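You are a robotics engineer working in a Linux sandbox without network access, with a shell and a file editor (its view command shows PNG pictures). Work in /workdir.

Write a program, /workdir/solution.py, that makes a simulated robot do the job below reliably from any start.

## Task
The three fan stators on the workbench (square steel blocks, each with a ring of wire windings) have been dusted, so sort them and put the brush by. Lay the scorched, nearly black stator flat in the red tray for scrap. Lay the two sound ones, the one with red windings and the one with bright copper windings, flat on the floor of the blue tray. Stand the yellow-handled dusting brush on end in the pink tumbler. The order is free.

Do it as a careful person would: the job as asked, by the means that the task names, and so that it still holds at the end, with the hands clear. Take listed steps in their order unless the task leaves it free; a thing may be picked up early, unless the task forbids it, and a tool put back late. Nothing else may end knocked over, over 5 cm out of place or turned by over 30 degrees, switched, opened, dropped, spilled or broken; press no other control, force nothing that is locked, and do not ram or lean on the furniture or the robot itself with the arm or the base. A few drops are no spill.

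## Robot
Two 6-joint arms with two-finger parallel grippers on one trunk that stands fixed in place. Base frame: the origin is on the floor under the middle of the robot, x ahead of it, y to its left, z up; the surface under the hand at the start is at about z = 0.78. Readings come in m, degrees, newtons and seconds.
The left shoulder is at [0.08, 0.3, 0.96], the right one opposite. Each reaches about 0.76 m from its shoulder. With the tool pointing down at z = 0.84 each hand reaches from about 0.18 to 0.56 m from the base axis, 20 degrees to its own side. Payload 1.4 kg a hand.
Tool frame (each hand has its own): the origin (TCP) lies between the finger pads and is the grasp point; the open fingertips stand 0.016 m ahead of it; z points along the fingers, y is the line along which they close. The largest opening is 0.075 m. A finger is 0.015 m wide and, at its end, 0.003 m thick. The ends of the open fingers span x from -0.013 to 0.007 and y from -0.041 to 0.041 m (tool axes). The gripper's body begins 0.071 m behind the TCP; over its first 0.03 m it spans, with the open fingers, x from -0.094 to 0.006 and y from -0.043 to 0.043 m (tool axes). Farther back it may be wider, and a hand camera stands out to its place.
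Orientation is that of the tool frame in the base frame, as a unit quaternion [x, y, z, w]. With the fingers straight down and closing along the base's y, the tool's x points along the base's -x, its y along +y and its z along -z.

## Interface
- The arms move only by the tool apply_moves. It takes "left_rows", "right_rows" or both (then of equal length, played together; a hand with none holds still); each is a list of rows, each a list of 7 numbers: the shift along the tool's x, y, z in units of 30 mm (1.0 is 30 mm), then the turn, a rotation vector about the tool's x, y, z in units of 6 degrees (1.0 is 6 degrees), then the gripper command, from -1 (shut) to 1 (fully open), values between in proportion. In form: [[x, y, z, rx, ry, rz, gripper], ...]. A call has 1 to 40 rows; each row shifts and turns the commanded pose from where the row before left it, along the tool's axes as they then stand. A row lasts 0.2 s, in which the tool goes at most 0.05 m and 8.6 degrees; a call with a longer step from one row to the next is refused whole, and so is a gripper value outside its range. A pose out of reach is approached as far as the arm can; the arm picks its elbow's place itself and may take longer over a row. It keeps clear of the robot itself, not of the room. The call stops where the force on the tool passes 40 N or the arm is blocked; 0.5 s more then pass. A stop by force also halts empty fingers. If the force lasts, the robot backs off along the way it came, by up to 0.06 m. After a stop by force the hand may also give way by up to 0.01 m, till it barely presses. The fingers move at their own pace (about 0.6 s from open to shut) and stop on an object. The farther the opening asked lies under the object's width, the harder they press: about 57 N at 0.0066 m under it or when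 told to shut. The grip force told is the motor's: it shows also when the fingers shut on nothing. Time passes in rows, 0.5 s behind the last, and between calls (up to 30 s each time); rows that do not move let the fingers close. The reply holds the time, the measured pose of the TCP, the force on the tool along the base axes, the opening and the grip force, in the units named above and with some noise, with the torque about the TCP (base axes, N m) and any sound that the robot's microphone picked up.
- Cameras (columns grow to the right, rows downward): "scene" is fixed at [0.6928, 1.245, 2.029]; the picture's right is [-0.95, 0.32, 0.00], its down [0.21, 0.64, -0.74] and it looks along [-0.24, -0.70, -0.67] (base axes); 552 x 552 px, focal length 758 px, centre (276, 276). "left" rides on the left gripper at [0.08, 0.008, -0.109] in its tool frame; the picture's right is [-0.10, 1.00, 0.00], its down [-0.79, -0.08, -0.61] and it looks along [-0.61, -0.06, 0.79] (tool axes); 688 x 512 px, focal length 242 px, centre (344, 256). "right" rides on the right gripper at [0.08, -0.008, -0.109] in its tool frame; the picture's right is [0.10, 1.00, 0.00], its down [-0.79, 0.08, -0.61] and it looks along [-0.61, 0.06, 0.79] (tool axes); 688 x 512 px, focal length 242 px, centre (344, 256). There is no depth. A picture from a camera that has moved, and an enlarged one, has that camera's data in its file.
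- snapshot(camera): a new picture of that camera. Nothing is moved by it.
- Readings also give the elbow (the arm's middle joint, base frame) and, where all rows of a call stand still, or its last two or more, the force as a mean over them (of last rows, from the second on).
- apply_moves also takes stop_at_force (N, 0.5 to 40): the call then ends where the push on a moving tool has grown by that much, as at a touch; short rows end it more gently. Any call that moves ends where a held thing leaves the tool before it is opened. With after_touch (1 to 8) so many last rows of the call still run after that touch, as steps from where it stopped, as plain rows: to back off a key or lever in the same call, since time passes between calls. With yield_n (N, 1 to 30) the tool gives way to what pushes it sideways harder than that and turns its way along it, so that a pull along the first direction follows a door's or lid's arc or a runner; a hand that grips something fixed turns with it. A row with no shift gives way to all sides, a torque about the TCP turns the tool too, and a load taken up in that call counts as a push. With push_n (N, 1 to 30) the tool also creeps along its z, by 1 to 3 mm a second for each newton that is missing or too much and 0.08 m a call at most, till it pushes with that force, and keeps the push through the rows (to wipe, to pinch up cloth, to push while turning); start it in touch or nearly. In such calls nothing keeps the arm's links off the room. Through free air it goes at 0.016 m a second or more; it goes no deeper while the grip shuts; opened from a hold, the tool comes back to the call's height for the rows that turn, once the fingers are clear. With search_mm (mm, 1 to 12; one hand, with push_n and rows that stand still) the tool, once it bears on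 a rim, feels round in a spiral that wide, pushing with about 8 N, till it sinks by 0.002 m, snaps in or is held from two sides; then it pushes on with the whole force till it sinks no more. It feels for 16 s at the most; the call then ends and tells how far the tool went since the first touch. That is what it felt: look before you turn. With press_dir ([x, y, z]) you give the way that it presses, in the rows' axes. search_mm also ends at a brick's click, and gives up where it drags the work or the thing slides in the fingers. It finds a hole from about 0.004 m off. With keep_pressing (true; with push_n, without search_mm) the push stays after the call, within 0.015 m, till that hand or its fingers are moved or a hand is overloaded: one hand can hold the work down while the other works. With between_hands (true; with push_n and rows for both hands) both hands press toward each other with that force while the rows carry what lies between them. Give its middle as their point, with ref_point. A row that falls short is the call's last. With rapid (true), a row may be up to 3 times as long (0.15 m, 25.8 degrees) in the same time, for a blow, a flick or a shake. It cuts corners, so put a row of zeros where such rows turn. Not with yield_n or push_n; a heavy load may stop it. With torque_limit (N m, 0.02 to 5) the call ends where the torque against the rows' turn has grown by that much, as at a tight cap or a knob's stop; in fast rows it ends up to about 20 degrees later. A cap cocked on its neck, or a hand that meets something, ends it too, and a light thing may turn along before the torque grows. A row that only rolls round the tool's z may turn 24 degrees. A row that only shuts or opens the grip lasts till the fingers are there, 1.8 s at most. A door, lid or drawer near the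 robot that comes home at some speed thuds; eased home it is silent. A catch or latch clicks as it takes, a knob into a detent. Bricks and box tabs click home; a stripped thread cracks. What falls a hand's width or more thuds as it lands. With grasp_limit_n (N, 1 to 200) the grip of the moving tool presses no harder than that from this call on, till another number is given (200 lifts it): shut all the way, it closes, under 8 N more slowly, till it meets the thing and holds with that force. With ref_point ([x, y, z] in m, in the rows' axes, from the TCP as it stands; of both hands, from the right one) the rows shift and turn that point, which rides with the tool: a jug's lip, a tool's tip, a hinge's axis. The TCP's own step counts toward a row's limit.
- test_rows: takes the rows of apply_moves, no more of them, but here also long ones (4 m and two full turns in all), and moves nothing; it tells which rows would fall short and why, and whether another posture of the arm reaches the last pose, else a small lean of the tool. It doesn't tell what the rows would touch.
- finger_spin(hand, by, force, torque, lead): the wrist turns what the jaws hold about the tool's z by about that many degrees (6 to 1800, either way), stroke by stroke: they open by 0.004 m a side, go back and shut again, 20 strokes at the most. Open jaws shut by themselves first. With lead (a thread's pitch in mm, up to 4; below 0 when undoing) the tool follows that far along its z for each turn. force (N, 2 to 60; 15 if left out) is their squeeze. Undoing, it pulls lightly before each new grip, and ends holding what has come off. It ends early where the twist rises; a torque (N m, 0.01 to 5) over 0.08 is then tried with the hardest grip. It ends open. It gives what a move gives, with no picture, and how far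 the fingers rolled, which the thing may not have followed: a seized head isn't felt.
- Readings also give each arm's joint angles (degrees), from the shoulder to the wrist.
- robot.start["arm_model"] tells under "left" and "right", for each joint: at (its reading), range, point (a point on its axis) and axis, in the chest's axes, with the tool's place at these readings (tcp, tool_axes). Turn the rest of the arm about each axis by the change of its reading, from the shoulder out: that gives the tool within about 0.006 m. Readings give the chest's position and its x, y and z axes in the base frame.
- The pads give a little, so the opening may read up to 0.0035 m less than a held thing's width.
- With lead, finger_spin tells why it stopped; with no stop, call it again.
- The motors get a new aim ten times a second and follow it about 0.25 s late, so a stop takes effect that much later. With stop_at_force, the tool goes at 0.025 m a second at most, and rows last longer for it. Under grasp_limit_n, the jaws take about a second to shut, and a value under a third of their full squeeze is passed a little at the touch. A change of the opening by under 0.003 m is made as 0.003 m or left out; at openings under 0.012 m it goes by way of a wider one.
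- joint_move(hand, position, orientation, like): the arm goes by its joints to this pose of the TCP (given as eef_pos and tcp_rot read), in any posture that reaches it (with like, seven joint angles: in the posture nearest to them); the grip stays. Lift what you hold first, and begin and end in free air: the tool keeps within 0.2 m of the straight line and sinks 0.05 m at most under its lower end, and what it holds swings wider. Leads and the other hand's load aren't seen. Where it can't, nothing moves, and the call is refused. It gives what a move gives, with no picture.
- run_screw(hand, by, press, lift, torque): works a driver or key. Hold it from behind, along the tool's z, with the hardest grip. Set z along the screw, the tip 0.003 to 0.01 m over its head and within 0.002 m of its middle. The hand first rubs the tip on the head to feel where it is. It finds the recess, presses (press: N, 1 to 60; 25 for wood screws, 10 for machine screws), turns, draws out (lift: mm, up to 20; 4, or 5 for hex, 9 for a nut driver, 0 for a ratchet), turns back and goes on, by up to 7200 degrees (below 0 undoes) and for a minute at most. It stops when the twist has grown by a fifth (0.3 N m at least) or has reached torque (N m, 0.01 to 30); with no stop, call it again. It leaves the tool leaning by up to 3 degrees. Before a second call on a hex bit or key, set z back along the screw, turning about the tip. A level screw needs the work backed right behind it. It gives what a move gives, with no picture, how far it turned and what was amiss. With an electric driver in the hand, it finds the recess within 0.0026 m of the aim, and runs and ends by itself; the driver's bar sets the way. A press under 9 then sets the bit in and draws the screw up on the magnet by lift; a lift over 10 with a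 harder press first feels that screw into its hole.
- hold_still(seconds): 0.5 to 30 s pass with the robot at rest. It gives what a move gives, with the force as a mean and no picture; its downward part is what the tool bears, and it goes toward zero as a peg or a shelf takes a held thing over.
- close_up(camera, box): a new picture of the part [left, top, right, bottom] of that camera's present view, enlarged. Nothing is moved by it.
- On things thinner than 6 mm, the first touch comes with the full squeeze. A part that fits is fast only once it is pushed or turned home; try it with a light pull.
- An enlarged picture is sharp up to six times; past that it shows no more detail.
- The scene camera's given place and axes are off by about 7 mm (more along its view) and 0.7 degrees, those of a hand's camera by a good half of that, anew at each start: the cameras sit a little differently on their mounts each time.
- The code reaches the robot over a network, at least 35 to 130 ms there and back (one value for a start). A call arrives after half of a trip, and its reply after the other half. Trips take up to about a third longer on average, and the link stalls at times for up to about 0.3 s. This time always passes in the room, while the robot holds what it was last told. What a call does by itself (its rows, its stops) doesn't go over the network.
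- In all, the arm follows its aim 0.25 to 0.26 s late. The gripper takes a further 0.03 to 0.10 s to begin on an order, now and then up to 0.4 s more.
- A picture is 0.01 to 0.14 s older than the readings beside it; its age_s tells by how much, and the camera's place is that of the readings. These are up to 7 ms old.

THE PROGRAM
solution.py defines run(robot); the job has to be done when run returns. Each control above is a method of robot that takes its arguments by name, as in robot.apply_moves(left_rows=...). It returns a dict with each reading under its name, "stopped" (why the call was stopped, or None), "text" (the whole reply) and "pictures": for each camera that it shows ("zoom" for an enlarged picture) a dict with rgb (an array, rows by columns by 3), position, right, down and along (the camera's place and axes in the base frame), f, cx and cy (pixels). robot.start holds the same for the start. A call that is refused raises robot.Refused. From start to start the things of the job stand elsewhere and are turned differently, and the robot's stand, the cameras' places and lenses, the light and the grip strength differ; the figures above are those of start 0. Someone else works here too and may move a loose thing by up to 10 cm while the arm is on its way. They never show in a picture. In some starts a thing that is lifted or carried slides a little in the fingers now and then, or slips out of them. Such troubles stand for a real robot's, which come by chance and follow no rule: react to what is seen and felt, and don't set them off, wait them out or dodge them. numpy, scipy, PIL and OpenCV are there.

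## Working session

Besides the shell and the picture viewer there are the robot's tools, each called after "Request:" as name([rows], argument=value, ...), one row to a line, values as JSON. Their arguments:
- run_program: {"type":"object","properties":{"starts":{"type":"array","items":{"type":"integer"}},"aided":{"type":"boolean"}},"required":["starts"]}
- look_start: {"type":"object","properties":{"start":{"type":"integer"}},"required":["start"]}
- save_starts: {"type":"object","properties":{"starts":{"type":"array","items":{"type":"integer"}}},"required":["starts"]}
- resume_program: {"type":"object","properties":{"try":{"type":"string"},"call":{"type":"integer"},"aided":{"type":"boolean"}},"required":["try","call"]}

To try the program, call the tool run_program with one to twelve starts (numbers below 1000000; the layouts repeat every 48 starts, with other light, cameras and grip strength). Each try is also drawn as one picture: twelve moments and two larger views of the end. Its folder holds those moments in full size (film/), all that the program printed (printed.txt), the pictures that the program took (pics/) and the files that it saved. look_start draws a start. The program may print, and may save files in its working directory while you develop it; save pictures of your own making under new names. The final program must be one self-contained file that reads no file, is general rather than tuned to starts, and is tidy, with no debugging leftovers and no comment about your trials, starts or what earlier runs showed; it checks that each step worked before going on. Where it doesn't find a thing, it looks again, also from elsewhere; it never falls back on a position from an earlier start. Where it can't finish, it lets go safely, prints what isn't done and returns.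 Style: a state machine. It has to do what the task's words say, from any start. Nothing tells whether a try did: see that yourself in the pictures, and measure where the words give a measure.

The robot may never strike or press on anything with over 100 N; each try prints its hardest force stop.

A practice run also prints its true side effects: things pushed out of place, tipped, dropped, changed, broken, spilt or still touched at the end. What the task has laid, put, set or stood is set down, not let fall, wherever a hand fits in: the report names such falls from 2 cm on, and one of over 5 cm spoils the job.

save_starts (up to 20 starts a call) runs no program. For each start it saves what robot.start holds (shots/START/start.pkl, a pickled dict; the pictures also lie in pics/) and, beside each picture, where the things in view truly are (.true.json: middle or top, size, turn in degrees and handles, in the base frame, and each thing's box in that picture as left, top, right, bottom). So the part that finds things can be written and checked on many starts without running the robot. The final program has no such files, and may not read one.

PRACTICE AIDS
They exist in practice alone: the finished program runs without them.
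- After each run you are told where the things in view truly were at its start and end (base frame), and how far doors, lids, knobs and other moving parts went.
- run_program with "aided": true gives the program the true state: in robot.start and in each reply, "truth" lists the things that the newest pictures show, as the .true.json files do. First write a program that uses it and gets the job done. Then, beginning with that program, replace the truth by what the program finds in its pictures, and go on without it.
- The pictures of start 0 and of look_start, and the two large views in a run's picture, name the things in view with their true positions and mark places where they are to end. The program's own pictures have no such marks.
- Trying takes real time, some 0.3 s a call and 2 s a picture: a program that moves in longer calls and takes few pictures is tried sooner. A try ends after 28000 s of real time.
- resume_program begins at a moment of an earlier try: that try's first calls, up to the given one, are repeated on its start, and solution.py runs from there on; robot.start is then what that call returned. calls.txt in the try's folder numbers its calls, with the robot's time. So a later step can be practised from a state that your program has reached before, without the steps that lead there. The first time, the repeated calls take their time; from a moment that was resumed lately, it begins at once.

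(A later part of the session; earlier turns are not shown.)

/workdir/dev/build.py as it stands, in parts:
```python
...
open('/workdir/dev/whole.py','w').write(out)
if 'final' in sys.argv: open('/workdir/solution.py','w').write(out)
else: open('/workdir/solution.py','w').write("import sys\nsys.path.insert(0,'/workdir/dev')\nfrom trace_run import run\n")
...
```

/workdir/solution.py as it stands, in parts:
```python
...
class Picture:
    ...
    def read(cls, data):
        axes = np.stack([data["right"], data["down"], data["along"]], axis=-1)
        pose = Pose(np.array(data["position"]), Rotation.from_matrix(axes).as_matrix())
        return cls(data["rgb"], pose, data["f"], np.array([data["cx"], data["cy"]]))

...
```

View /workdir/runs/074_start5138/film.png

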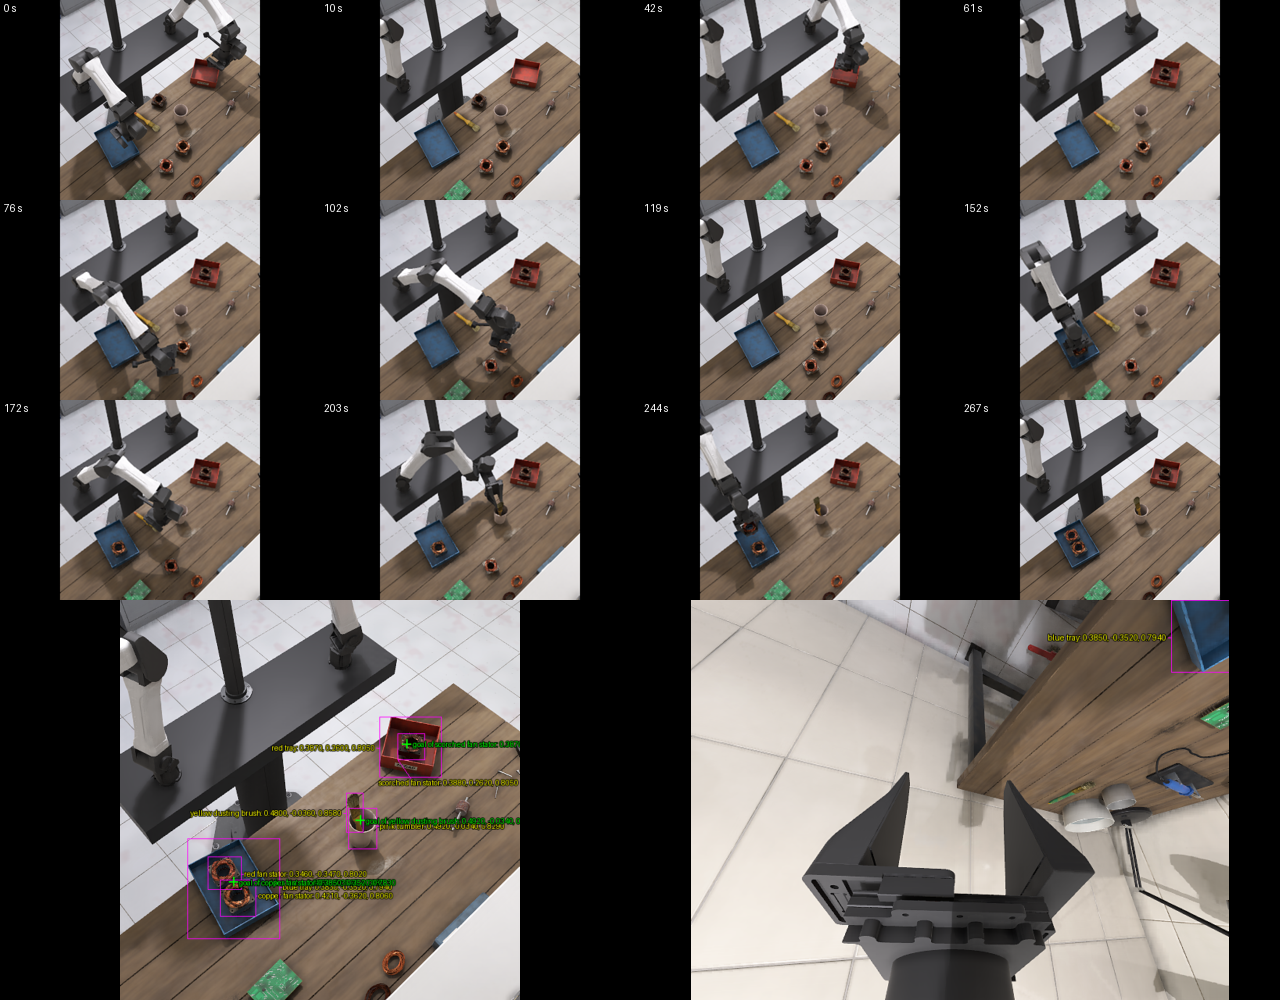

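Request:
run_program(starts=[5140,5141,5143,5144,5145,5147,5148,5149,5150,5151,5152,5153])

```text
start 5140: the program ran to its end; ended at 213 s after 190 calls; force stops 0; side effects: none; picture: runs/075_start5140/film.png
truly, at the start (base frame, m): scorched fan stator middle [0.414, 0.036, 0.802], turned -1.0 degrees; red tray top [0.428, 0.27, 0.783], turned 84.0 degrees; red fan stator middle [0.572, -0.128, 0.799], turned -97.0 degrees; blue tray top [0.413, -0.413, 0.783], turned 90.0 degrees; copper fan stator middle [0.55, -0.001, 0.804], turned 92.0 degrees; yellow dusting brush middle [0.412, -0.11, 0.785], turned 73.0 degrees; pink tumbler middle [0.623, 0.089, 0.829], turned 71.0 degrees; red tray middle [0.428, 0.27, 0.805], turned 84.0 degrees; blue tray middle [0.413, -0.413, 0.794], turned 90.0 degrees; stator bolt middle [0.617, 0.3, 0.783], turned -130.0 degrees; fan rotor middle [0.667, 0.201, 0.796], turned -70.0 degrees; stator bolt middle [0.663, 0.397, 0.783], turned 20.0 degrees; stator bolt middle [0.685, 0.333, 0.783], turned -60.0 degrees; fan regulator board middle [0.68, -0.425, 0.788], turned -86.0 degrees; fan capacitor middle [0.65, 0.49, 0.787], turned -30.0 degrees; stator bolt middle [0.699, 0.425, 0.783], turned -15.0 degrees
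truly, at the end (base frame, m): scorched fan stator middle [0.425, 0.275, 0.805], turned 39.0 degrees; red tray top [0.428, 0.27, 0.783], turned 84.0 degrees; red fan stator middle [0.413, -0.445, 0.802], turned -180.0 degrees; blue tray top [0.413, -0.413, 0.783], turned 90.0 degrees; copper fan stator middle [0.411, -0.361, 0.806], turned 0.0 degrees; yellow dusting brush middle [0.608, 0.085, 0.862], turned -160.0 degrees; pink tumbler middle [0.626, 0.092, 0.829], turned 71.0 degrees; blue tray middle [0.413, -0.413, 0.794], turned 90.0 degrees
truly, parts that move: test key slides from 0 (shut) to 2 (open) mm: -0 at the start, -0 to -0 on the way, -0 at the end; tester power key slides from 0 (shut) to 2 (open) mm: -0 at the start, -0 to -0 on the way, -0 at the end; bench scale tare button slides from 0 (shut) to 2 (open) mm: -0 at the start, -0 to -0 on the way, -0 at the end
All done.

start 5141: the program ran to its end; ended at 230 s after 216 calls; force stops 0; side effects: none; picture: runs/075_start5141/film.png
truly, at the start (base frame, m): scorched fan stator middle [0.42, 0.135, 0.802], turned -135.0 degrees; red tray top [0.416, 0.296, 0.783], turned -134.0 degrees; red fan stator middle [0.528, -0.094, 0.799], turned -56.0 degrees; blue tray top [0.425, -0.325, 0.783], turned -178.0 degrees; copper fan stator middle [0.627, -0.07, 0.804], turned 34.0 degrees; yellow dusting brush middle [0.402, -0.043, 0.785], turned 43.0 degrees; pink tumbler middle [0.632, 0.109, 0.829], turned -18.0 degrees; red tray middle [0.416, 0.296, 0.805], turned -134.0 degrees; blue tray middle [0.425, -0.325, 0.794], turned -178.0 degrees; stator bolt middle [0.567, 0.35, 0.783], turned -130.0 degrees; fan rotor middle [0.617, 0.251, 0.796], turned -70.0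 degrees; fan regulator board middle [0.63, -0.375, 0.788], turned -86.0 degrees; stator bolt middle [0.635, 0.383, 0.783], turned -60.0 degrees; fan capacitor middle [0.6, 0.54, 0.787], turned -30.0 degrees; hank of copper wire middle [0.765, -0.145, 0.786], turned -80.0 degrees; hank of burnt wire middle [0.795, -0.225, 0.786], turned -80.0 degrees
truly, at the end (base frame, m): scorched fan stator middle [0.418, 0.293, 0.805], turned -135.0 degrees; red tray top [0.416, 0.296, 0.783], turned -134.0 degrees; red fan stator middle [0.465, -0.33, 0.802], turned -86.0 degrees; blue tray top [0.425, -0.325, 0.783], turned -178.0 degrees; copper fan stator middle [0.392, -0.323, 0.806], turned 5.0 degrees; yellow dusting brush middle [0.648, 0.119, 0.862], turned 31.0 degrees; pink tumbler middle [0.632, 0.109, 0.829], turned -19.0 degrees; blue tray middle [0.425, -0.325, 0.794], turned -178.0 degrees; red tray middle [0.416, 0.296, 0.805], turned -134.0 degrees
truly, parts that move: test key slides from 0 (shut) to 2 (open) mm: -0 at the start, -0 to -0 on the way, -0 at the end; bench scale tare button slides from 0 (shut) to 2 (open) mm: -0 at the start, -0 to -0 on the way, -0 at the end; tester power key slides from 0 (shut) to 2 (open) mm: -0 at the start, -0 to -0 on the way, -0 at the end; bottom right small parts cabinet drawer slides from 0 (shut) to 125 (open) mm: 0 at the start, 0 to 0 on the way, 0 at the end
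All done.

start 5143: the program ran to its end; ended at 306 s after 291 calls; force stops 0; side effects: none; picture: runs/075_start5143/film.png
truly, at the start (base frame, m): scorched fan stator middle [0.282, 0.05, 0.802], turned 61.0 degrees; red tray top [0.335, 0.235, 0.783], turned -46.0 degrees; red fan stator middle [0.557, -0.204, 0.799], turned 15.0 degrees; blue tray top [0.357, -0.198, 0.783], turned 17.0 degrees; copper fan stator middle [0.534, -0.093, 0.804], turned -111.0 degrees; yellow dusting brush middle [0.344, -0.025, 0.785], turned 178.0 degrees; pink tumbler middle [0.527, 0.038, 0.829], turned 18.0 degrees; red tray middle [0.335, 0.235, 0.805], turned -46.0 degrees; blue tray middle [0.357, -0.198, 0.794], turned 17.0 degrees; stator bolt middle [0.517, 0.35, 0.783], turned -130.0 degrees; fan rotor middle [0.567, 0.251, 0.796], turned -70.0 degrees; fan regulator board middle [0.58, -0.375, 0.788], turned -86.0 degrees; stator bolt middle [0.585, 0.383, 0.783], turned -60.0 degrees; stator bolt middle [0.563, 0.447, 0.783], turned 20.0 degrees; stator bolt middle [0.599, 0.475, 0.783], turned -15.0 degrees; fan capacitor middle [0.55, 0.54, 0.787], turned -30.0 degrees
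truly, at the end (base frame, m): scorched fan stator middle [0.33, 0.237, 0.805], turned 133.0 degrees; red tray top [0.335, 0.235, 0.783], turned -46.0 degrees; red fan stator middle [0.39, -0.189, 0.802], turned 16.0 degrees; blue tray top [0.357, -0.198, 0.783], turned 17.0 degrees; copper fan stator middle [0.319, -0.207, 0.806], turned -72.0 degrees; yellow dusting brush middle [0.523, 0.048, 0.858], turned 132.0 degrees; pink tumbler middle [0.528, 0.037, 0.829], turned 18.0 degrees; red tray middle [0.335, 0.235, 0.805], turned -46.0 degrees
truly, parts that move: bench scale tare button slides from 0 (shut) to 2 (open) mm: -0 at the start, -0 to -0 on the way, -0 at the end; test key slides from 0 (shut) to 2 (open) mm: -0 at the start, -0 to -0 on the way, -0 at the end; tester power key slides from 0 (shut) to 2 (open) mm: -0 at the start, -0 to -0 on the way, -0 at the end; station power key slides from 0 (shut) to 2 (open) mm: -0 at the start, -0 to -0 on the way, -0 at the end
Stopped in CARRY: Stopped('stopped in row 8 (left hand): the held thing left the tool; the commanded pose is now the measured one')
All done.

start 5144: the program ran to its end; ended at 204 s after 183 calls; force stops 0; side effects: none; picture: runs/075_start5144/film.png
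truly, at the start (base frame, m): scorched fan stator middle [0.402, 0.041, 0.802], turned -156.0 degrees; red tray top [0.486, 0.277, 0.783], turned 108.0 degrees; red fan stator middle [0.554, -0.134, 0.799], turned 106.0 degrees; blue tray top [0.46, -0.322, 0.783], turned 20.0 degrees; copper fan stator middle [0.675, -0.042, 0.804], turned 110.0 degrees; yellow dusting brush middle [0.42, -0.068, 0.785], turned -9.0 degrees; pink tumbler middle [0.503, 0.068, 0.829], turned -107.0 degrees; blue tray middle [0.46, -0.322, 0.794], turned 20.0 degrees; red tray middle [0.486, 0.277, 0.805], turned 108.0 degrees; stator bolt middle [0.617, 0.35, 0.783], turned -130.0 degrees; fan rotor middle [0.667, 0.251, 0.796], turned -70.0 degrees; fan regulator board middle [0.68, -0.375, 0.788], turned -86.0 degrees; fan capacitor middle [0.65, 0.54, 0.787], turned -30.0 degrees
truly, at the end (base frame, m): scorched fan stator middle [0.486, 0.276, 0.805], turned -118.0 degrees; red tray top [0.486, 0.277, 0.783], turned 108.0 degrees; red fan stator middle [0.494, -0.306, 0.802], turned 113.0 degrees; blue tray top [0.46, -0.322, 0.783], turned 20.0 degrees; copper fan stator middle [0.428, -0.343, 0.806], turned 112.0 degrees; yellow dusting brush middle [0.518, 0.067, 0.859], turned 20.0 degrees; pink tumbler middle [0.505, 0.07, 0.829], turned -107.0 degrees
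truly, parts that move: test key slides from 0 (shut) to 2 (open) mm: -0 at the start, -0 to -0 on the way, -0 at the end; tester power key slides from 0 (shut) to 2 (open) mm: -0 at the start, -0 to -0 on the way, -0 at the end; bench scale tare button slides from 0 (shut) to 2 (open) mm: -0 at the start, -0 to -0 on the way, -0 at the end
All done.

start 5145: the program ran to its end; ended at 218 s after 199 calls; force stops 0; side effects: none; picture: runs/075_start5145/film.png
truly, at the start (base frame, m): scorched fan stator middle [0.394, 0.042, 0.802], turned 46.0 degrees; red tray top [0.344, 0.361, 0.783], turned 102.0 degrees; red fan stator middle [0.56, -0.118, 0.799], turned -171.0 degrees; blue tray top [0.329, -0.341, 0.783], turned 92.0 degrees; copper fan stator middle [0.532, -0.029, 0.804], turned -111.0 degrees; yellow dusting brush middle [0.311, -0.057, 0.785], turned -5.0 degrees; pink tumbler middle [0.571, 0.101, 0.829], turned 48.0 degrees; red tray middle [0.344, 0.361, 0.805], turned 102.0 degrees; blue tray middle [0.329, -0.341, 0.794], turned 92.0 degrees; stator bolt middle [0.517, 0.35, 0.783], turned -130.0 degrees; fan rotor middle [0.567, 0.251, 0.796], turned -70.0 degrees; fan regulator board middle [0.58, -0.375, 0.788], turned -86.0 degrees; stator bolt middle [0.585, 0.383, 0.783], turned -60.0 degrees; fan capacitor middle [0.55, 0.54, 0.787], turned -30.0 degrees; hank of copper wire middle [0.715, -0.145, 0.786], turned -80.0 degrees; hank of burnt wire middle [0.745, -0.225, 0.786], turned -80.0 degrees
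truly, at the end (base frame, m): scorched fan stator middle [0.341, 0.363, 0.805], turned 102.0 degrees; red tray top [0.344, 0.361, 0.783], turned 102.0 degrees; red fan stator middle [0.327, -0.3, 0.802], turned 92.0 degrees; copper fan stator middle [0.329, -0.379, 0.806], turned 93.0 degrees; yellow dusting brush middle [0.563, 0.091, 0.858], turned -148.0 degrees; pink tumbler middle [0.571, 0.101, 0.829], turned 48.0 degrees; red tray middle [0.344, 0.361, 0.805], turned 102.0 degrees; blue tray middle [0.329, -0.341, 0.794], turned 92.0 degrees
truly, parts that move: bench scale tare button slides from 0 (shut) to 2 (open) mm: -0 at the start, -0 to -0 on the way, -0 at the end; test key slides from 0 (shut) to 2 (open) mm: -0 at the start, -0 to -0 on the way, -0 at the end; tester power key slides from 0 (shut) to 2 (open) mm: -0 at the start, -0 to -0 on the way, -0 at the end; bottom right small parts cabinet drawer slides from 0 (shut) to 125 (open) mm: 0 at the start, 0 to 0 on the way, 0 at the end
All done.

start 5147: the program ran to its end; ended at 210 s after 199 calls; force stops 0; side effects: none; picture: runs/075_start5147/film.png
truly, at the start (base frame, m): scorched fan stator middle [0.373, -0.011, 0.802], turned 19.0 degrees; red tray top [0.407, 0.286, 0.783], turned -177.0 degrees; red fan stator middle [0.57, -0.194, 0.799], turned 36.0 degrees; blue tray top [0.459, -0.38, 0.783], turned 102.0 degrees; copper fan stator middle [0.613, -0.054, 0.804], turned 14.0 degrees; yellow dusting brush middle [0.412, -0.116, 0.785], turned 156.0 degrees; pink tumbler middle [0.564, 0.079, 0.829], turned -99.0 degrees; red tray middle [0.407, 0.286, 0.805], turned -177.0 degrees; blue tray middle [0.459, -0.38, 0.794], turned 102.0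 degrees; stator bolt middle [0.567, 0.3, 0.783], turned -130.0 degrees; fan rotor middle [0.617, 0.201, 0.796], turned -70.0 degrees; fan regulator board middle [0.63, -0.425, 0.788], turned -86.0 degrees; fan capacitor middle [0.6, 0.49, 0.787], turned -30.0 degrees; hank of copper wire middle [0.765, -0.195, 0.786], turned -80.0 degrees; hank of burnt wire middle [0.795, -0.275, 0.786], turned -80.0 degrees; lead of the bench iron middle [0.775, -0.499, 0.786]
truly, at the end (base frame, m): scorched fan stator middle [0.411, 0.287, 0.805], turned 93.0 degrees; red tray top [0.407, 0.286, 0.783], turned -177.0 degrees; red fan stator middle [0.47, -0.416, 0.802], turned -79.0 degrees; blue tray top [0.459, -0.38, 0.783], turned 102.0 degrees; copper fan stator middle [0.451, -0.336, 0.806], turned -78.0 degrees; yellow dusting brush middle [0.553, 0.075, 0.858], turned -153.0 degrees; pink tumbler middle [0.564, 0.079, 0.829], turned -99.0 degrees; blue tray middle [0.459, -0.38, 0.794], turned 102.0 degrees; red tray middle [0.407, 0.286, 0.805], turned -177.0 degrees
truly, parts that move: station power key slides from 0 (shut) to 2 (open) mm: -0 at the start, -0 to -0 on the way, -0 at the end; test key slides from 0 (shut) to 2 (open) mm: -0 at the start, -0 to -0 on the way, -0 at the end; bench scale tare button slides from 0 (shut) to 2 (open) mm: -0 at the start, -0 to -0 on the way, -0 at the end; tester power key slides from 0 (shut) to 2 (open) mm: -0 at the start, -0 to -0 on the way, -0 at the end
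All done.

start 5148: the program ran to its end; ended at 209 s after 192 calls; force stops 0; side effects: none; picture: runs/075_start5148/film.png
truly, at the start (base frame, m): scorched fan stator middle [0.433, 0.069, 0.802], turned -110.0 degrees; red tray top [0.465, 0.332, 0.783], turned -37.0 degrees; red fan stator middle [0.59, -0.19, 0.799], turned 95.0 degrees; blue tray top [0.415, -0.307, 0.783], turned -77.0 degrees; copper fan stator middle [0.601, -0.066, 0.804], turned 145.0 degrees; yellow dusting brush middle [0.434, -0.083, 0.785], turned 129.0 degrees; pink tumbler middle [0.607, 0.094, 0.829], turned -115.0 degrees; blue tray middle [0.415, -0.307, 0.794], turned -77.0 degrees; red tray middle [0.465, 0.332, 0.805], turned -37.0 degrees; stator bolt middle [0.617, 0.35, 0.783], turned -130.0 degrees; fan rotor middle [0.667, 0.251, 0.796], turned -70.0 degrees; fan regulator board middle [0.68, -0.375, 0.788], turned -86.0 degrees; stator bolt middle [0.685, 0.383, 0.783], turned -60.0 degrees; fan capacitor middle [0.65, 0.54, 0.787], turned -30.0 degrees
truly, at the end (base frame, m): scorched fan stator middle [0.465, 0.333, 0.805], turned -128.0 degrees; red tray top [0.465, 0.332, 0.783], turned -37.0 degrees; red fan stator middle [0.427, -0.337, 0.802], turned 13.0 degrees; copper fan stator middle [0.407, -0.266, 0.806], turned 13.0 degrees; yellow dusting brush middle [0.598, 0.088, 0.859], turned -178.0 degrees; pink tumbler middle [0.609, 0.095, 0.829], turned -115.0 degrees; blue tray middle [0.415, -0.307, 0.794], turned -77.0 degrees
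truly, parts that move: test key slides from 0 (shut) to 2 (open) mm: -0 at the start, -0 to -0 on the way, -0 at the end; tester power key slides from 0 (shut) to 2 (open) mm: -0 at the start, -0 to -0 on the way, -0 at the end; station power key slides from 0 (shut) to 2 (open) mm: -0 at the start, -0 to -0 on the way, -0 at the end; bench scale tare button slides from 0 (shut) to 2 (open) mm: -0 at the start, -0 to -0 on the way, -0 at the end
All done.

start 5149: the program ran to its end; ended at 192 s after 170 calls; force stops 0; side effects: none; picture: runs/075_start5149/film.png
truly, at the start (base frame, m): scorched fan stator middle [0.451, 0.087, 0.802], turned 53.0 degrees; red tray top [0.348, 0.262, 0.783], turned 160.0 degrees; red fan stator middle [0.536, -0.124, 0.799], turned 88.0 degrees; blue tray top [0.392, -0.37, 0.783], turned -15.0 degrees; copper fan stator middle [0.537, -0.021, 0.804], turned -8.0 degrees; yellow dusting brush middle [0.316, -0.049, 0.785], turned 86.0 degrees; pink tumbler middle [0.595, 0.097, 0.829], turned -133.0 degrees; red tray middle [0.348, 0.262, 0.805], turned 160.0 degrees; blue tray middle [0.392, -0.37, 0.794], turned -15.0 degrees; stator bolt middle [0.517, 0.35, 0.783], turned -130.0 degrees; fan rotor middle [0.567, 0.251, 0.796], turned -70.0 degrees; fan regulator board middle [0.58, -0.375, 0.788], turned -86.0 degrees; stator bolt middle [0.563, 0.447, 0.783], turned 20.0 degrees; fan capacitor middle [0.55, 0.54, 0.787], turned -30.0 degrees; hank of copper wire middle [0.715, -0.145, 0.786], turned -80.0 degrees; hank of burnt wire middle [0.745, -0.225, 0.786], turned -80.0 degrees
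truly, at the end (base frame, m): scorched fan stator middle [0.341, 0.26, 0.805], turned 70.0 degrees; red tray top [0.348, 0.262, 0.783], turned 160.0 degrees; red fan stator middle [0.429, -0.378, 0.802], turned 76.0 degrees; blue tray top [0.392, -0.37, 0.783], turned -15.0 degrees; copper fan stator middle [0.359, -0.362, 0.806], turned -15.0 degrees; yellow dusting brush middle [0.586, 0.09, 0.858], turned -151.0 degrees; pink tumbler middle [0.595, 0.097, 0.829], turned -133.0 degrees; blue tray middle [0.392, -0.37, 0.794], turned -15.0 degrees; red tray middle [0.348, 0.262, 0.805], turned 160.0 degrees
truly, parts that move: bench scale tare button slides from 0 (shut) to 2 (open) mm: -0 at the start, -0 to -0 on the way, -0 at the end; test key slides from 0 (shut) to 2 (open) mm: -0 at the start, -0 to -0 on the way, -0 at the end; tester power key slides from 0 (shut) to 2 (open) mm: -0 at the start, -0 to -0 on the way, -0 at the end; bottom right small parts cabinet drawer slides from 0 (shut) to 125 (open) mm: 0 at the start, 0 to 0 on the way, 0 at the end
All done.

start 5150: the program ran to its end; ended at 227 s after 201 calls; force stops 0; side effects: none; picture: runs/075_start5150/film.png
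truly, at the start (base frame, m): scorched fan stator middle [0.369, 0.125, 0.802], turned -14.0 degrees; red tray top [0.387, 0.303, 0.783], turned 131.0 degrees; red fan stator middle [0.596, -0.122, 0.799], turned -105.0 degrees; blue tray top [0.381, -0.216, 0.783], turned -95.0 degrees; copper fan stator middle [0.438, -0.028, 0.804], turned -107.0 degrees; yellow dusting brush middle [0.395, 0.049, 0.785], turned -6.0 degrees; pink tumbler middle [0.621, 0.128, 0.829], turned -63.0 degrees; red tray middle [0.387, 0.303, 0.805], turned 131.0 degrees; blue tray middle [0.381, -0.216, 0.794], turned -95.0 degrees; stator bolt middle [0.567, 0.4, 0.783], turned -130.0 degrees; fan rotor middle [0.617, 0.301, 0.796], turned -70.0 degrees; fan regulator board middle [0.63, -0.325, 0.788], turned -86.0 degrees; stator bolt middle [0.635, 0.433, 0.783], turned -60.0 degrees; stator bolt middle [0.613, 0.497, 0.783], turned 20.0 degrees; stator bolt middle [0.649, 0.525, 0.783], turned -15.0 degrees; fan capacitor middle [0.6, 0.59, 0.787], turned -30.0 degrees
truly, at the end (base frame, m): scorched fan stator middle [0.381, 0.304, 0.805], turned 42.0 degrees; red tray top [0.387, 0.303, 0.783], turned 131.0 degrees; red fan stator middle [0.377, -0.255, 0.802], turned -6.0 degrees; blue tray top [0.381, -0.216, 0.783], turned -95.0 degrees; copper fan stator middle [0.387, -0.176, 0.806], turned -92.0 degrees; yellow dusting brush middle [0.632, 0.134, 0.858], turned 61.0 degrees; pink tumbler middle [0.624, 0.125, 0.829], turned -63.0 degrees; red tray middle [0.387, 0.303, 0.805], turned 131.0 degrees
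truly, parts that move: test key slides from 0 (shut) to 2 (open) mm: -0 at the start, -0 to -0 on the way, -0 at the end; tester power key slides from 0 (shut) to 2 (open) mm: -0 at the start, -0 to -0 on the way, -0 at the end; bench scale tare button slides from 0 (shut) to 2 (open) mm: -0 at the start, -0 to -0 on the way, -0 at the end
Stopped in LIFT: Stopped('stopped in row 7 (left hand): the held thing left the tool; the commanded pose is now the measured one')
All done.

start 5151: the program ran to its end; ended at 253 s after 243 calls; force stops 0; side effects: none; picture: runs/075_start5151/film.png
truly, at the start (base frame, m): scorched fan stator middle [0.532, 0.043, 0.802], turned -101.0 degrees; red tray top [0.426, 0.297, 0.783], turned 62.0 degrees; red fan stator middle [0.677, -0.236, 0.799], turned 53.0 degrees; blue tray top [0.45, -0.267, 0.783], turned -87.0 degrees; copper fan stator middle [0.571, -0.043, 0.804], turned -80.0 degrees; yellow dusting brush middle [0.428, -0.11, 0.785], turned 0.0 degrees; pink tumbler middle [0.672, -0.026, 0.829], turned -45.0 degrees; red tray middle [0.426, 0.297, 0.805], turned 62.0 degrees; blue tray middle [0.45, -0.267, 0.794], turned -87.0 degrees; stator bolt middle [0.617, 0.3, 0.783], turned -130.0 degrees; fan rotor middle [0.667, 0.201, 0.796], turned -70.0 degrees; stator bolt middle [0.663, 0.397, 0.783], turned 20.0 degrees; stator bolt middle [0.685, 0.333, 0.783], turned -60.0 degrees; fan regulator board middle [0.68, -0.425, 0.788], turned -86.0 degrees; stator bolt middle [0.699, 0.425, 0.783], turned -15.0 degrees; hank of copper wire middle [0.815, -0.195, 0.786], turned -80.0 degrees
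truly, at the end (base frame, m): scorched fan stator middle [0.428, 0.299, 0.805], turned -28.0 degrees; red tray top [0.426, 0.297, 0.783], turned 62.0 degrees; red fan stator middle [0.451, -0.319, 0.802], turned 2.0 degrees; blue tray top [0.45, -0.268, 0.783], turned -87.0 degrees; copper fan stator middle [0.458, -0.235, 0.806], turned -159.0 degrees; yellow dusting brush middle [0.684, -0.034, 0.859], turned -23.0 degrees; pink tumbler middle [0.676, -0.024, 0.829], turned -45.0 degrees
truly, parts that move: test key slides from 0 (shut) to 2 (open) mm: -0 at the start, -0 to -0 on the way, -0 at the end; tester power key slides from 0 (shut) to 2 (open) mm: -0 at the start, -0 to -0 on the way, -0 at the end; bench scale tare button slides from 0 (shut) to 2 (open) mm: -0 at the start, -0 to -0 on the way, -0 at the end
All done.

start 5152: the program ran to its end; ended at 256 s after 218 calls; force stops 0; side effects: none; picture: runs/075_start5152/film.png
truly, at the start (base frame, m): scorched fan stator middle [0.312, 0.146, 0.802], turned -172.0 degrees; red tray top [0.408, 0.35, 0.783], turned 11.0 degrees; red fan stator middle [0.565, -0.037, 0.799], turned 26.0 degrees; blue tray top [0.398, -0.263, 0.783], turned 177.0 degrees; copper fan stator middle [0.393, -0.009, 0.804], turned 43.0 degrees; yellow dusting brush middle [0.287, 0.004, 0.785], turned -109.0 degrees; pink tumbler middle [0.435, 0.168, 0.829], turned 136.0 degrees; red tray middle [0.408, 0.35, 0.805], turned 11.0 degrees; blue tray middle [0.398, -0.263, 0.794], turned 177.0 degrees; fan rotor middle [0.567, 0.301, 0.796], turned -70.0 degrees; stator bolt middle [0.517, 0.4, 0.783], turned -130.0 degrees; fan regulator board middle [0.58, -0.325, 0.788], turned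 -86.0 degrees; stator bolt middle [0.563, 0.497, 0.783], turned 20.0 degrees; stator bolt middle [0.599, 0.525, 0.783], turned -15.0 degrees; fan capacitor middle [0.55, 0.59, 0.787], turned -30.0 degrees; lead of the bench iron middle [0.725, -0.399, 0.786]
truly, at the end (base frame, m): scorched fan stator middle [0.41, 0.348, 0.805], turned -171.0 degrees; red tray top [0.408, 0.35, 0.783], turned 10.0 degrees; red fan stator middle [0.358, -0.262, 0.802], turned -2.0 degrees; blue tray top [0.398, -0.263, 0.783], turned 177.0 degrees; copper fan stator middle [0.442, -0.27, 0.806], turned -94.0 degrees; yellow dusting brush middle [0.419, 0.168, 0.862], turned 174.0 degrees; pink tumbler middle [0.437, 0.166, 0.829], turned 137.0 degrees; red tray middle [0.408, 0.35, 0.805], turned 10.0 degrees
truly, parts that move: bench scale tare button slides from 0 (shut) to 2 (open) mm: -0 at the start, -0 to -0 on the way, -0 at the end; test key slides from 0 (shut) to 2 (open) mm: -0 at the start, -0 to -0 on the way, -0 at the end; tester power key slides from 0 (shut) to 2 (open) mm: -0 at the start, -0 to -0 on the way, -0 at the end
Stopped in CARRY: Stopped('stopped in row 8 (right hand): the held thing left the tool; the commanded pose is now the measured one')
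All done.

start 5153: the program ran to its end; ended at 226 s after 210 calls; force stops 0; side effects: none; picture: runs/075_start5153/film.png
truly, at the start (base frame, m): scorched fan stator middle [0.421, 0.046, 0.802], turned -51.0 degrees; red tray top [0.385, 0.28, 0.783], turned -45.0 degrees; red fan stator middle [0.619, -0.148, 0.799], turned 170.0 degrees; blue tray top [0.428, -0.336, 0.783], turned -169.0 degrees; copper fan stator middle [0.501, -0.1, 0.804], turned 164.0 degrees; yellow dusting brush middle [0.359, -0.136, 0.785], turned 38.0 degrees; pink tumbler middle [0.647, 0.102, 0.829], turned 56.0 degrees; red tray middle [0.385, 0.28, 0.805], turned -45.0 degrees; blue tray middle [0.428, -0.336, 0.794], turned -169.0 degrees; stator bolt middle [0.567, 0.35, 0.783], turned -130.0 degrees; fan rotor middle [0.617, 0.251, 0.796], turned -70.0 degrees; fan regulator board middle [0.63, -0.375, 0.788], turned -86.0 degrees; stator bolt middle [0.635, 0.383, 0.783], turned -60.0 degrees; stator bolt middle [0.613, 0.447, 0.783], turned 20.0 degrees; stator bolt middle [0.649, 0.475, 0.783], turned -15.0 degrees; fan capacitor middle [0.6, 0.54, 0.787], turned -30.0 degrees
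truly, at the end (base frame, m): scorched fan stator middle [0.381, 0.281, 0.805], turned -44.0 degrees; red tray top [0.385, 0.28, 0.783], turned -45.0 degrees; red fan stator middle [0.395, -0.34, 0.802], turned -169.0 degrees; blue tray top [0.428, -0.336, 0.783], turned -169.0 degrees; copper fan stator middle [0.471, -0.326, 0.806], turned -170.0 degrees; yellow dusting brush middle [0.637, 0.095, 0.858], turned -156.0 degrees; pink tumbler middle [0.647, 0.102, 0.829], turned 56.0 degrees; blue tray middle [0.428, -0.336, 0.794], turned -169.0 degrees; red tray middle [0.385, 0.28, 0.805], turned -45.0 degrees
truly, parts that move: test key slides from 0 (shut) to 2 (open) mm: -0 at the start, -0 to -0 on the way, -0 at the end; tester power key slides from 0 (shut) to 2 (open) mm: -0 at the start, -0 to -0 on the way, -0 at the end; bench scale tare button slides from 0 (shut) to 2 (open) mm: -0 at the start, -0 to -0 on the way, -0 at the end
Stopped in LIFT: Stopped('stopped in row 8 (right hand): the held thing left the tool; the commanded pose is now the measured one')
All done.
```

```bash
cd /workdir; cmp solution.py dev/final_v6.py.txt && cmp solution.py runs/075_start5153/solution.py && echo "same as tried"; wc -l solution.py; awk 'length>110' solution.py | wc -l
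grep -nE "open\(|pickle|json|imread|imwrite|truth|sys\.path|TODO|debug|time\.sleep" solution.py
echo "-- prints"; grep -n "print(" solution.py
echo "-- words"; grep -niE "#.*(trial|start [0-9]|earlier run|runs? showed)" solution.py
python3 - <<'E'
import ast,re
s=open('/workdir/solution.py').read();t=ast.parse(s)
names=[n.name for n in ast.walk(t) if isinstance(n,(ast.FunctionDef,ast.ClassDef))]+[x.id for n in t.body if isinstance(n,ast.Assign) for g in n.targets for x in ast.walk(g) if isinstance(x,ast.Name)]+[a.asname or a.name for n in t.body if isinstance(n,(ast.Import,ast.ImportFrom)) for a in n.names]
print('used once only:',[n for n in set(names) if len(re.findall(r'\b'+n+r'\b',s,re.I))<2])
import cv2,glob,numpy as np
ims=[]
for r in sorted(glob.glob('/workdir/runs/075_start*')):
    im=cv2.imread(r+'/film.png')[600:1000,120:520].copy();cv2.putText(im,r[-4:],(4,18),0,.6,(0,0,255),2);ims.append(im)
cv2.imwrite('/workdir/view/ends.png',np.vstack([np.hstack(ims[i:i+4]) for i in (0,4,8)]))
E
grep -l "left the tool" runs/07[45]_*/printed.txt | wc -l; grep -c "left the tool" runs/07[45]_*/printed.txt | grep -v ":0"; grep -L "All done" runs/07[45]_*/printed.txt
```

```text
same as tried
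2002 solution.py
0
-- prints
1611:                print(f"Stopped in {state.name}: {reason!r}")
1617:        print("Not done: " + "; ".join(undone) if undone else "All done.")
-- words
used once only: ['__getitem__', '__matmul__']
5
runs/074_start5138/printed.txt:2
runs/075_start5143/printed.txt:1
runs/075_start5150/printed.txt:1
runs/075_start5152/printed.txt:1
runs/075_start5153/printed.txt:1
```

View /workdir/view/ends.png

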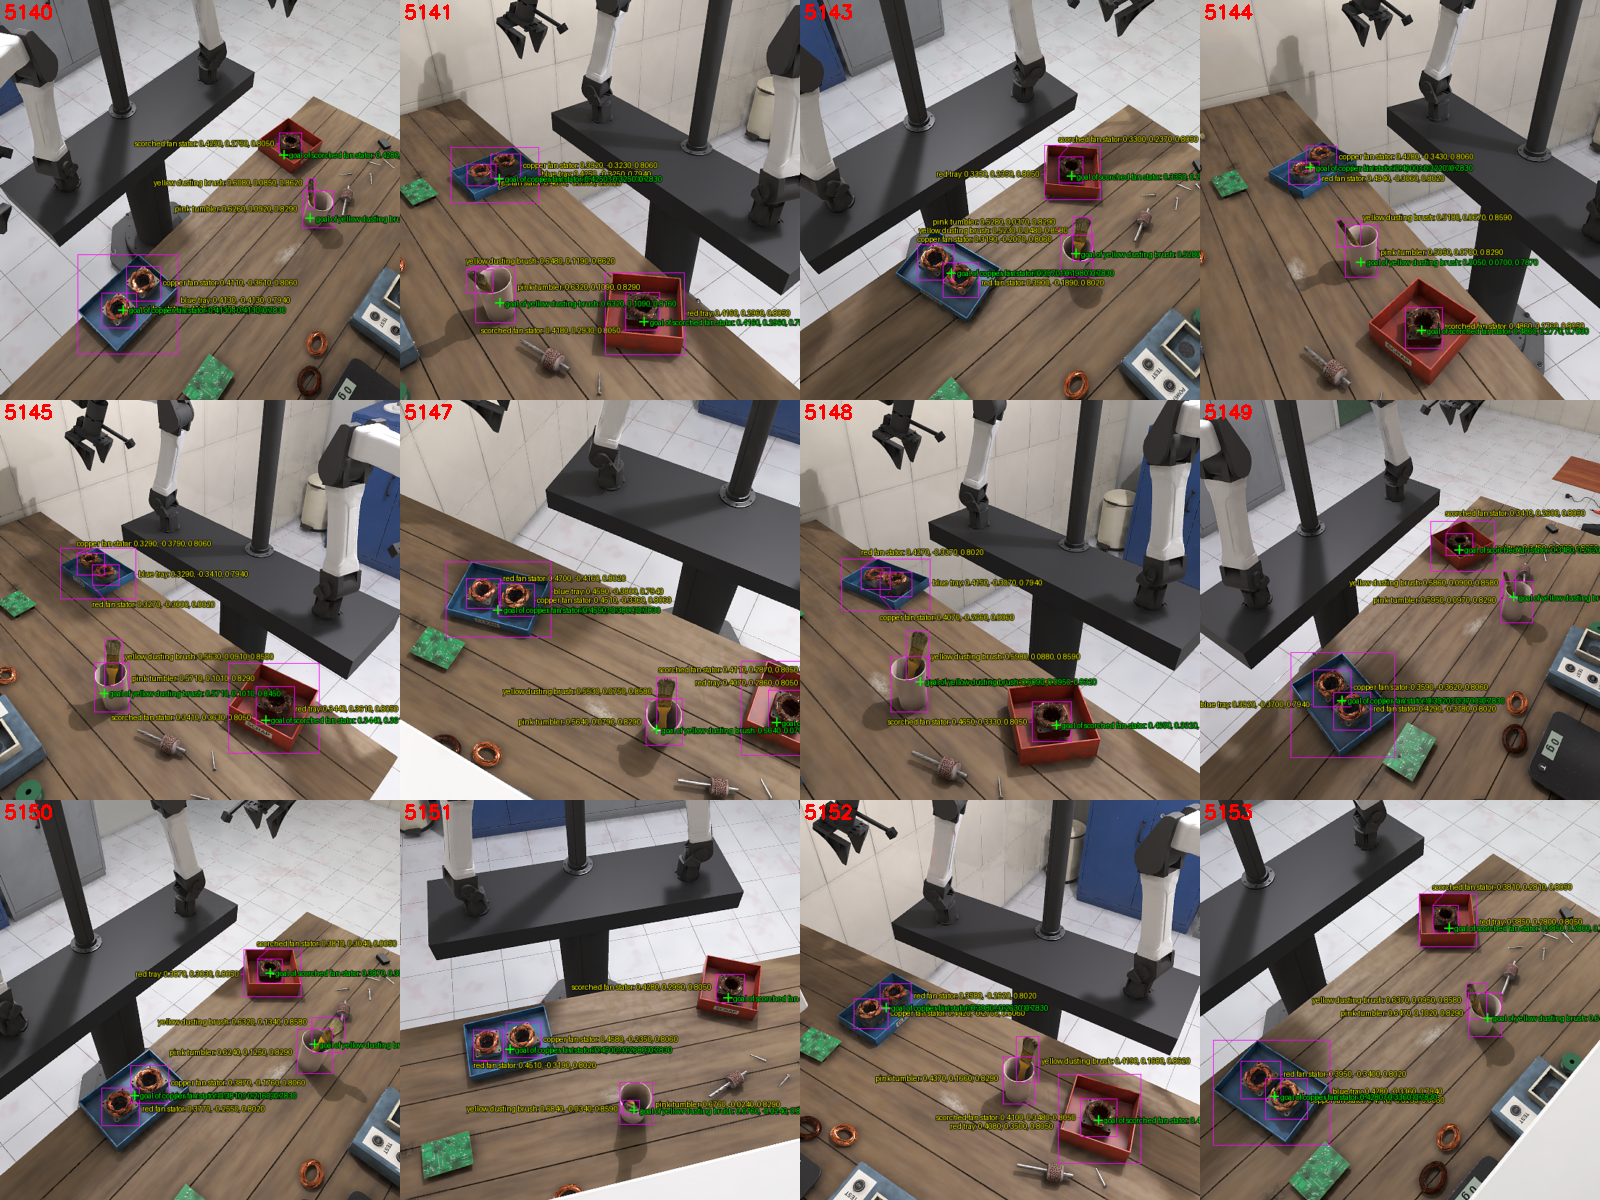

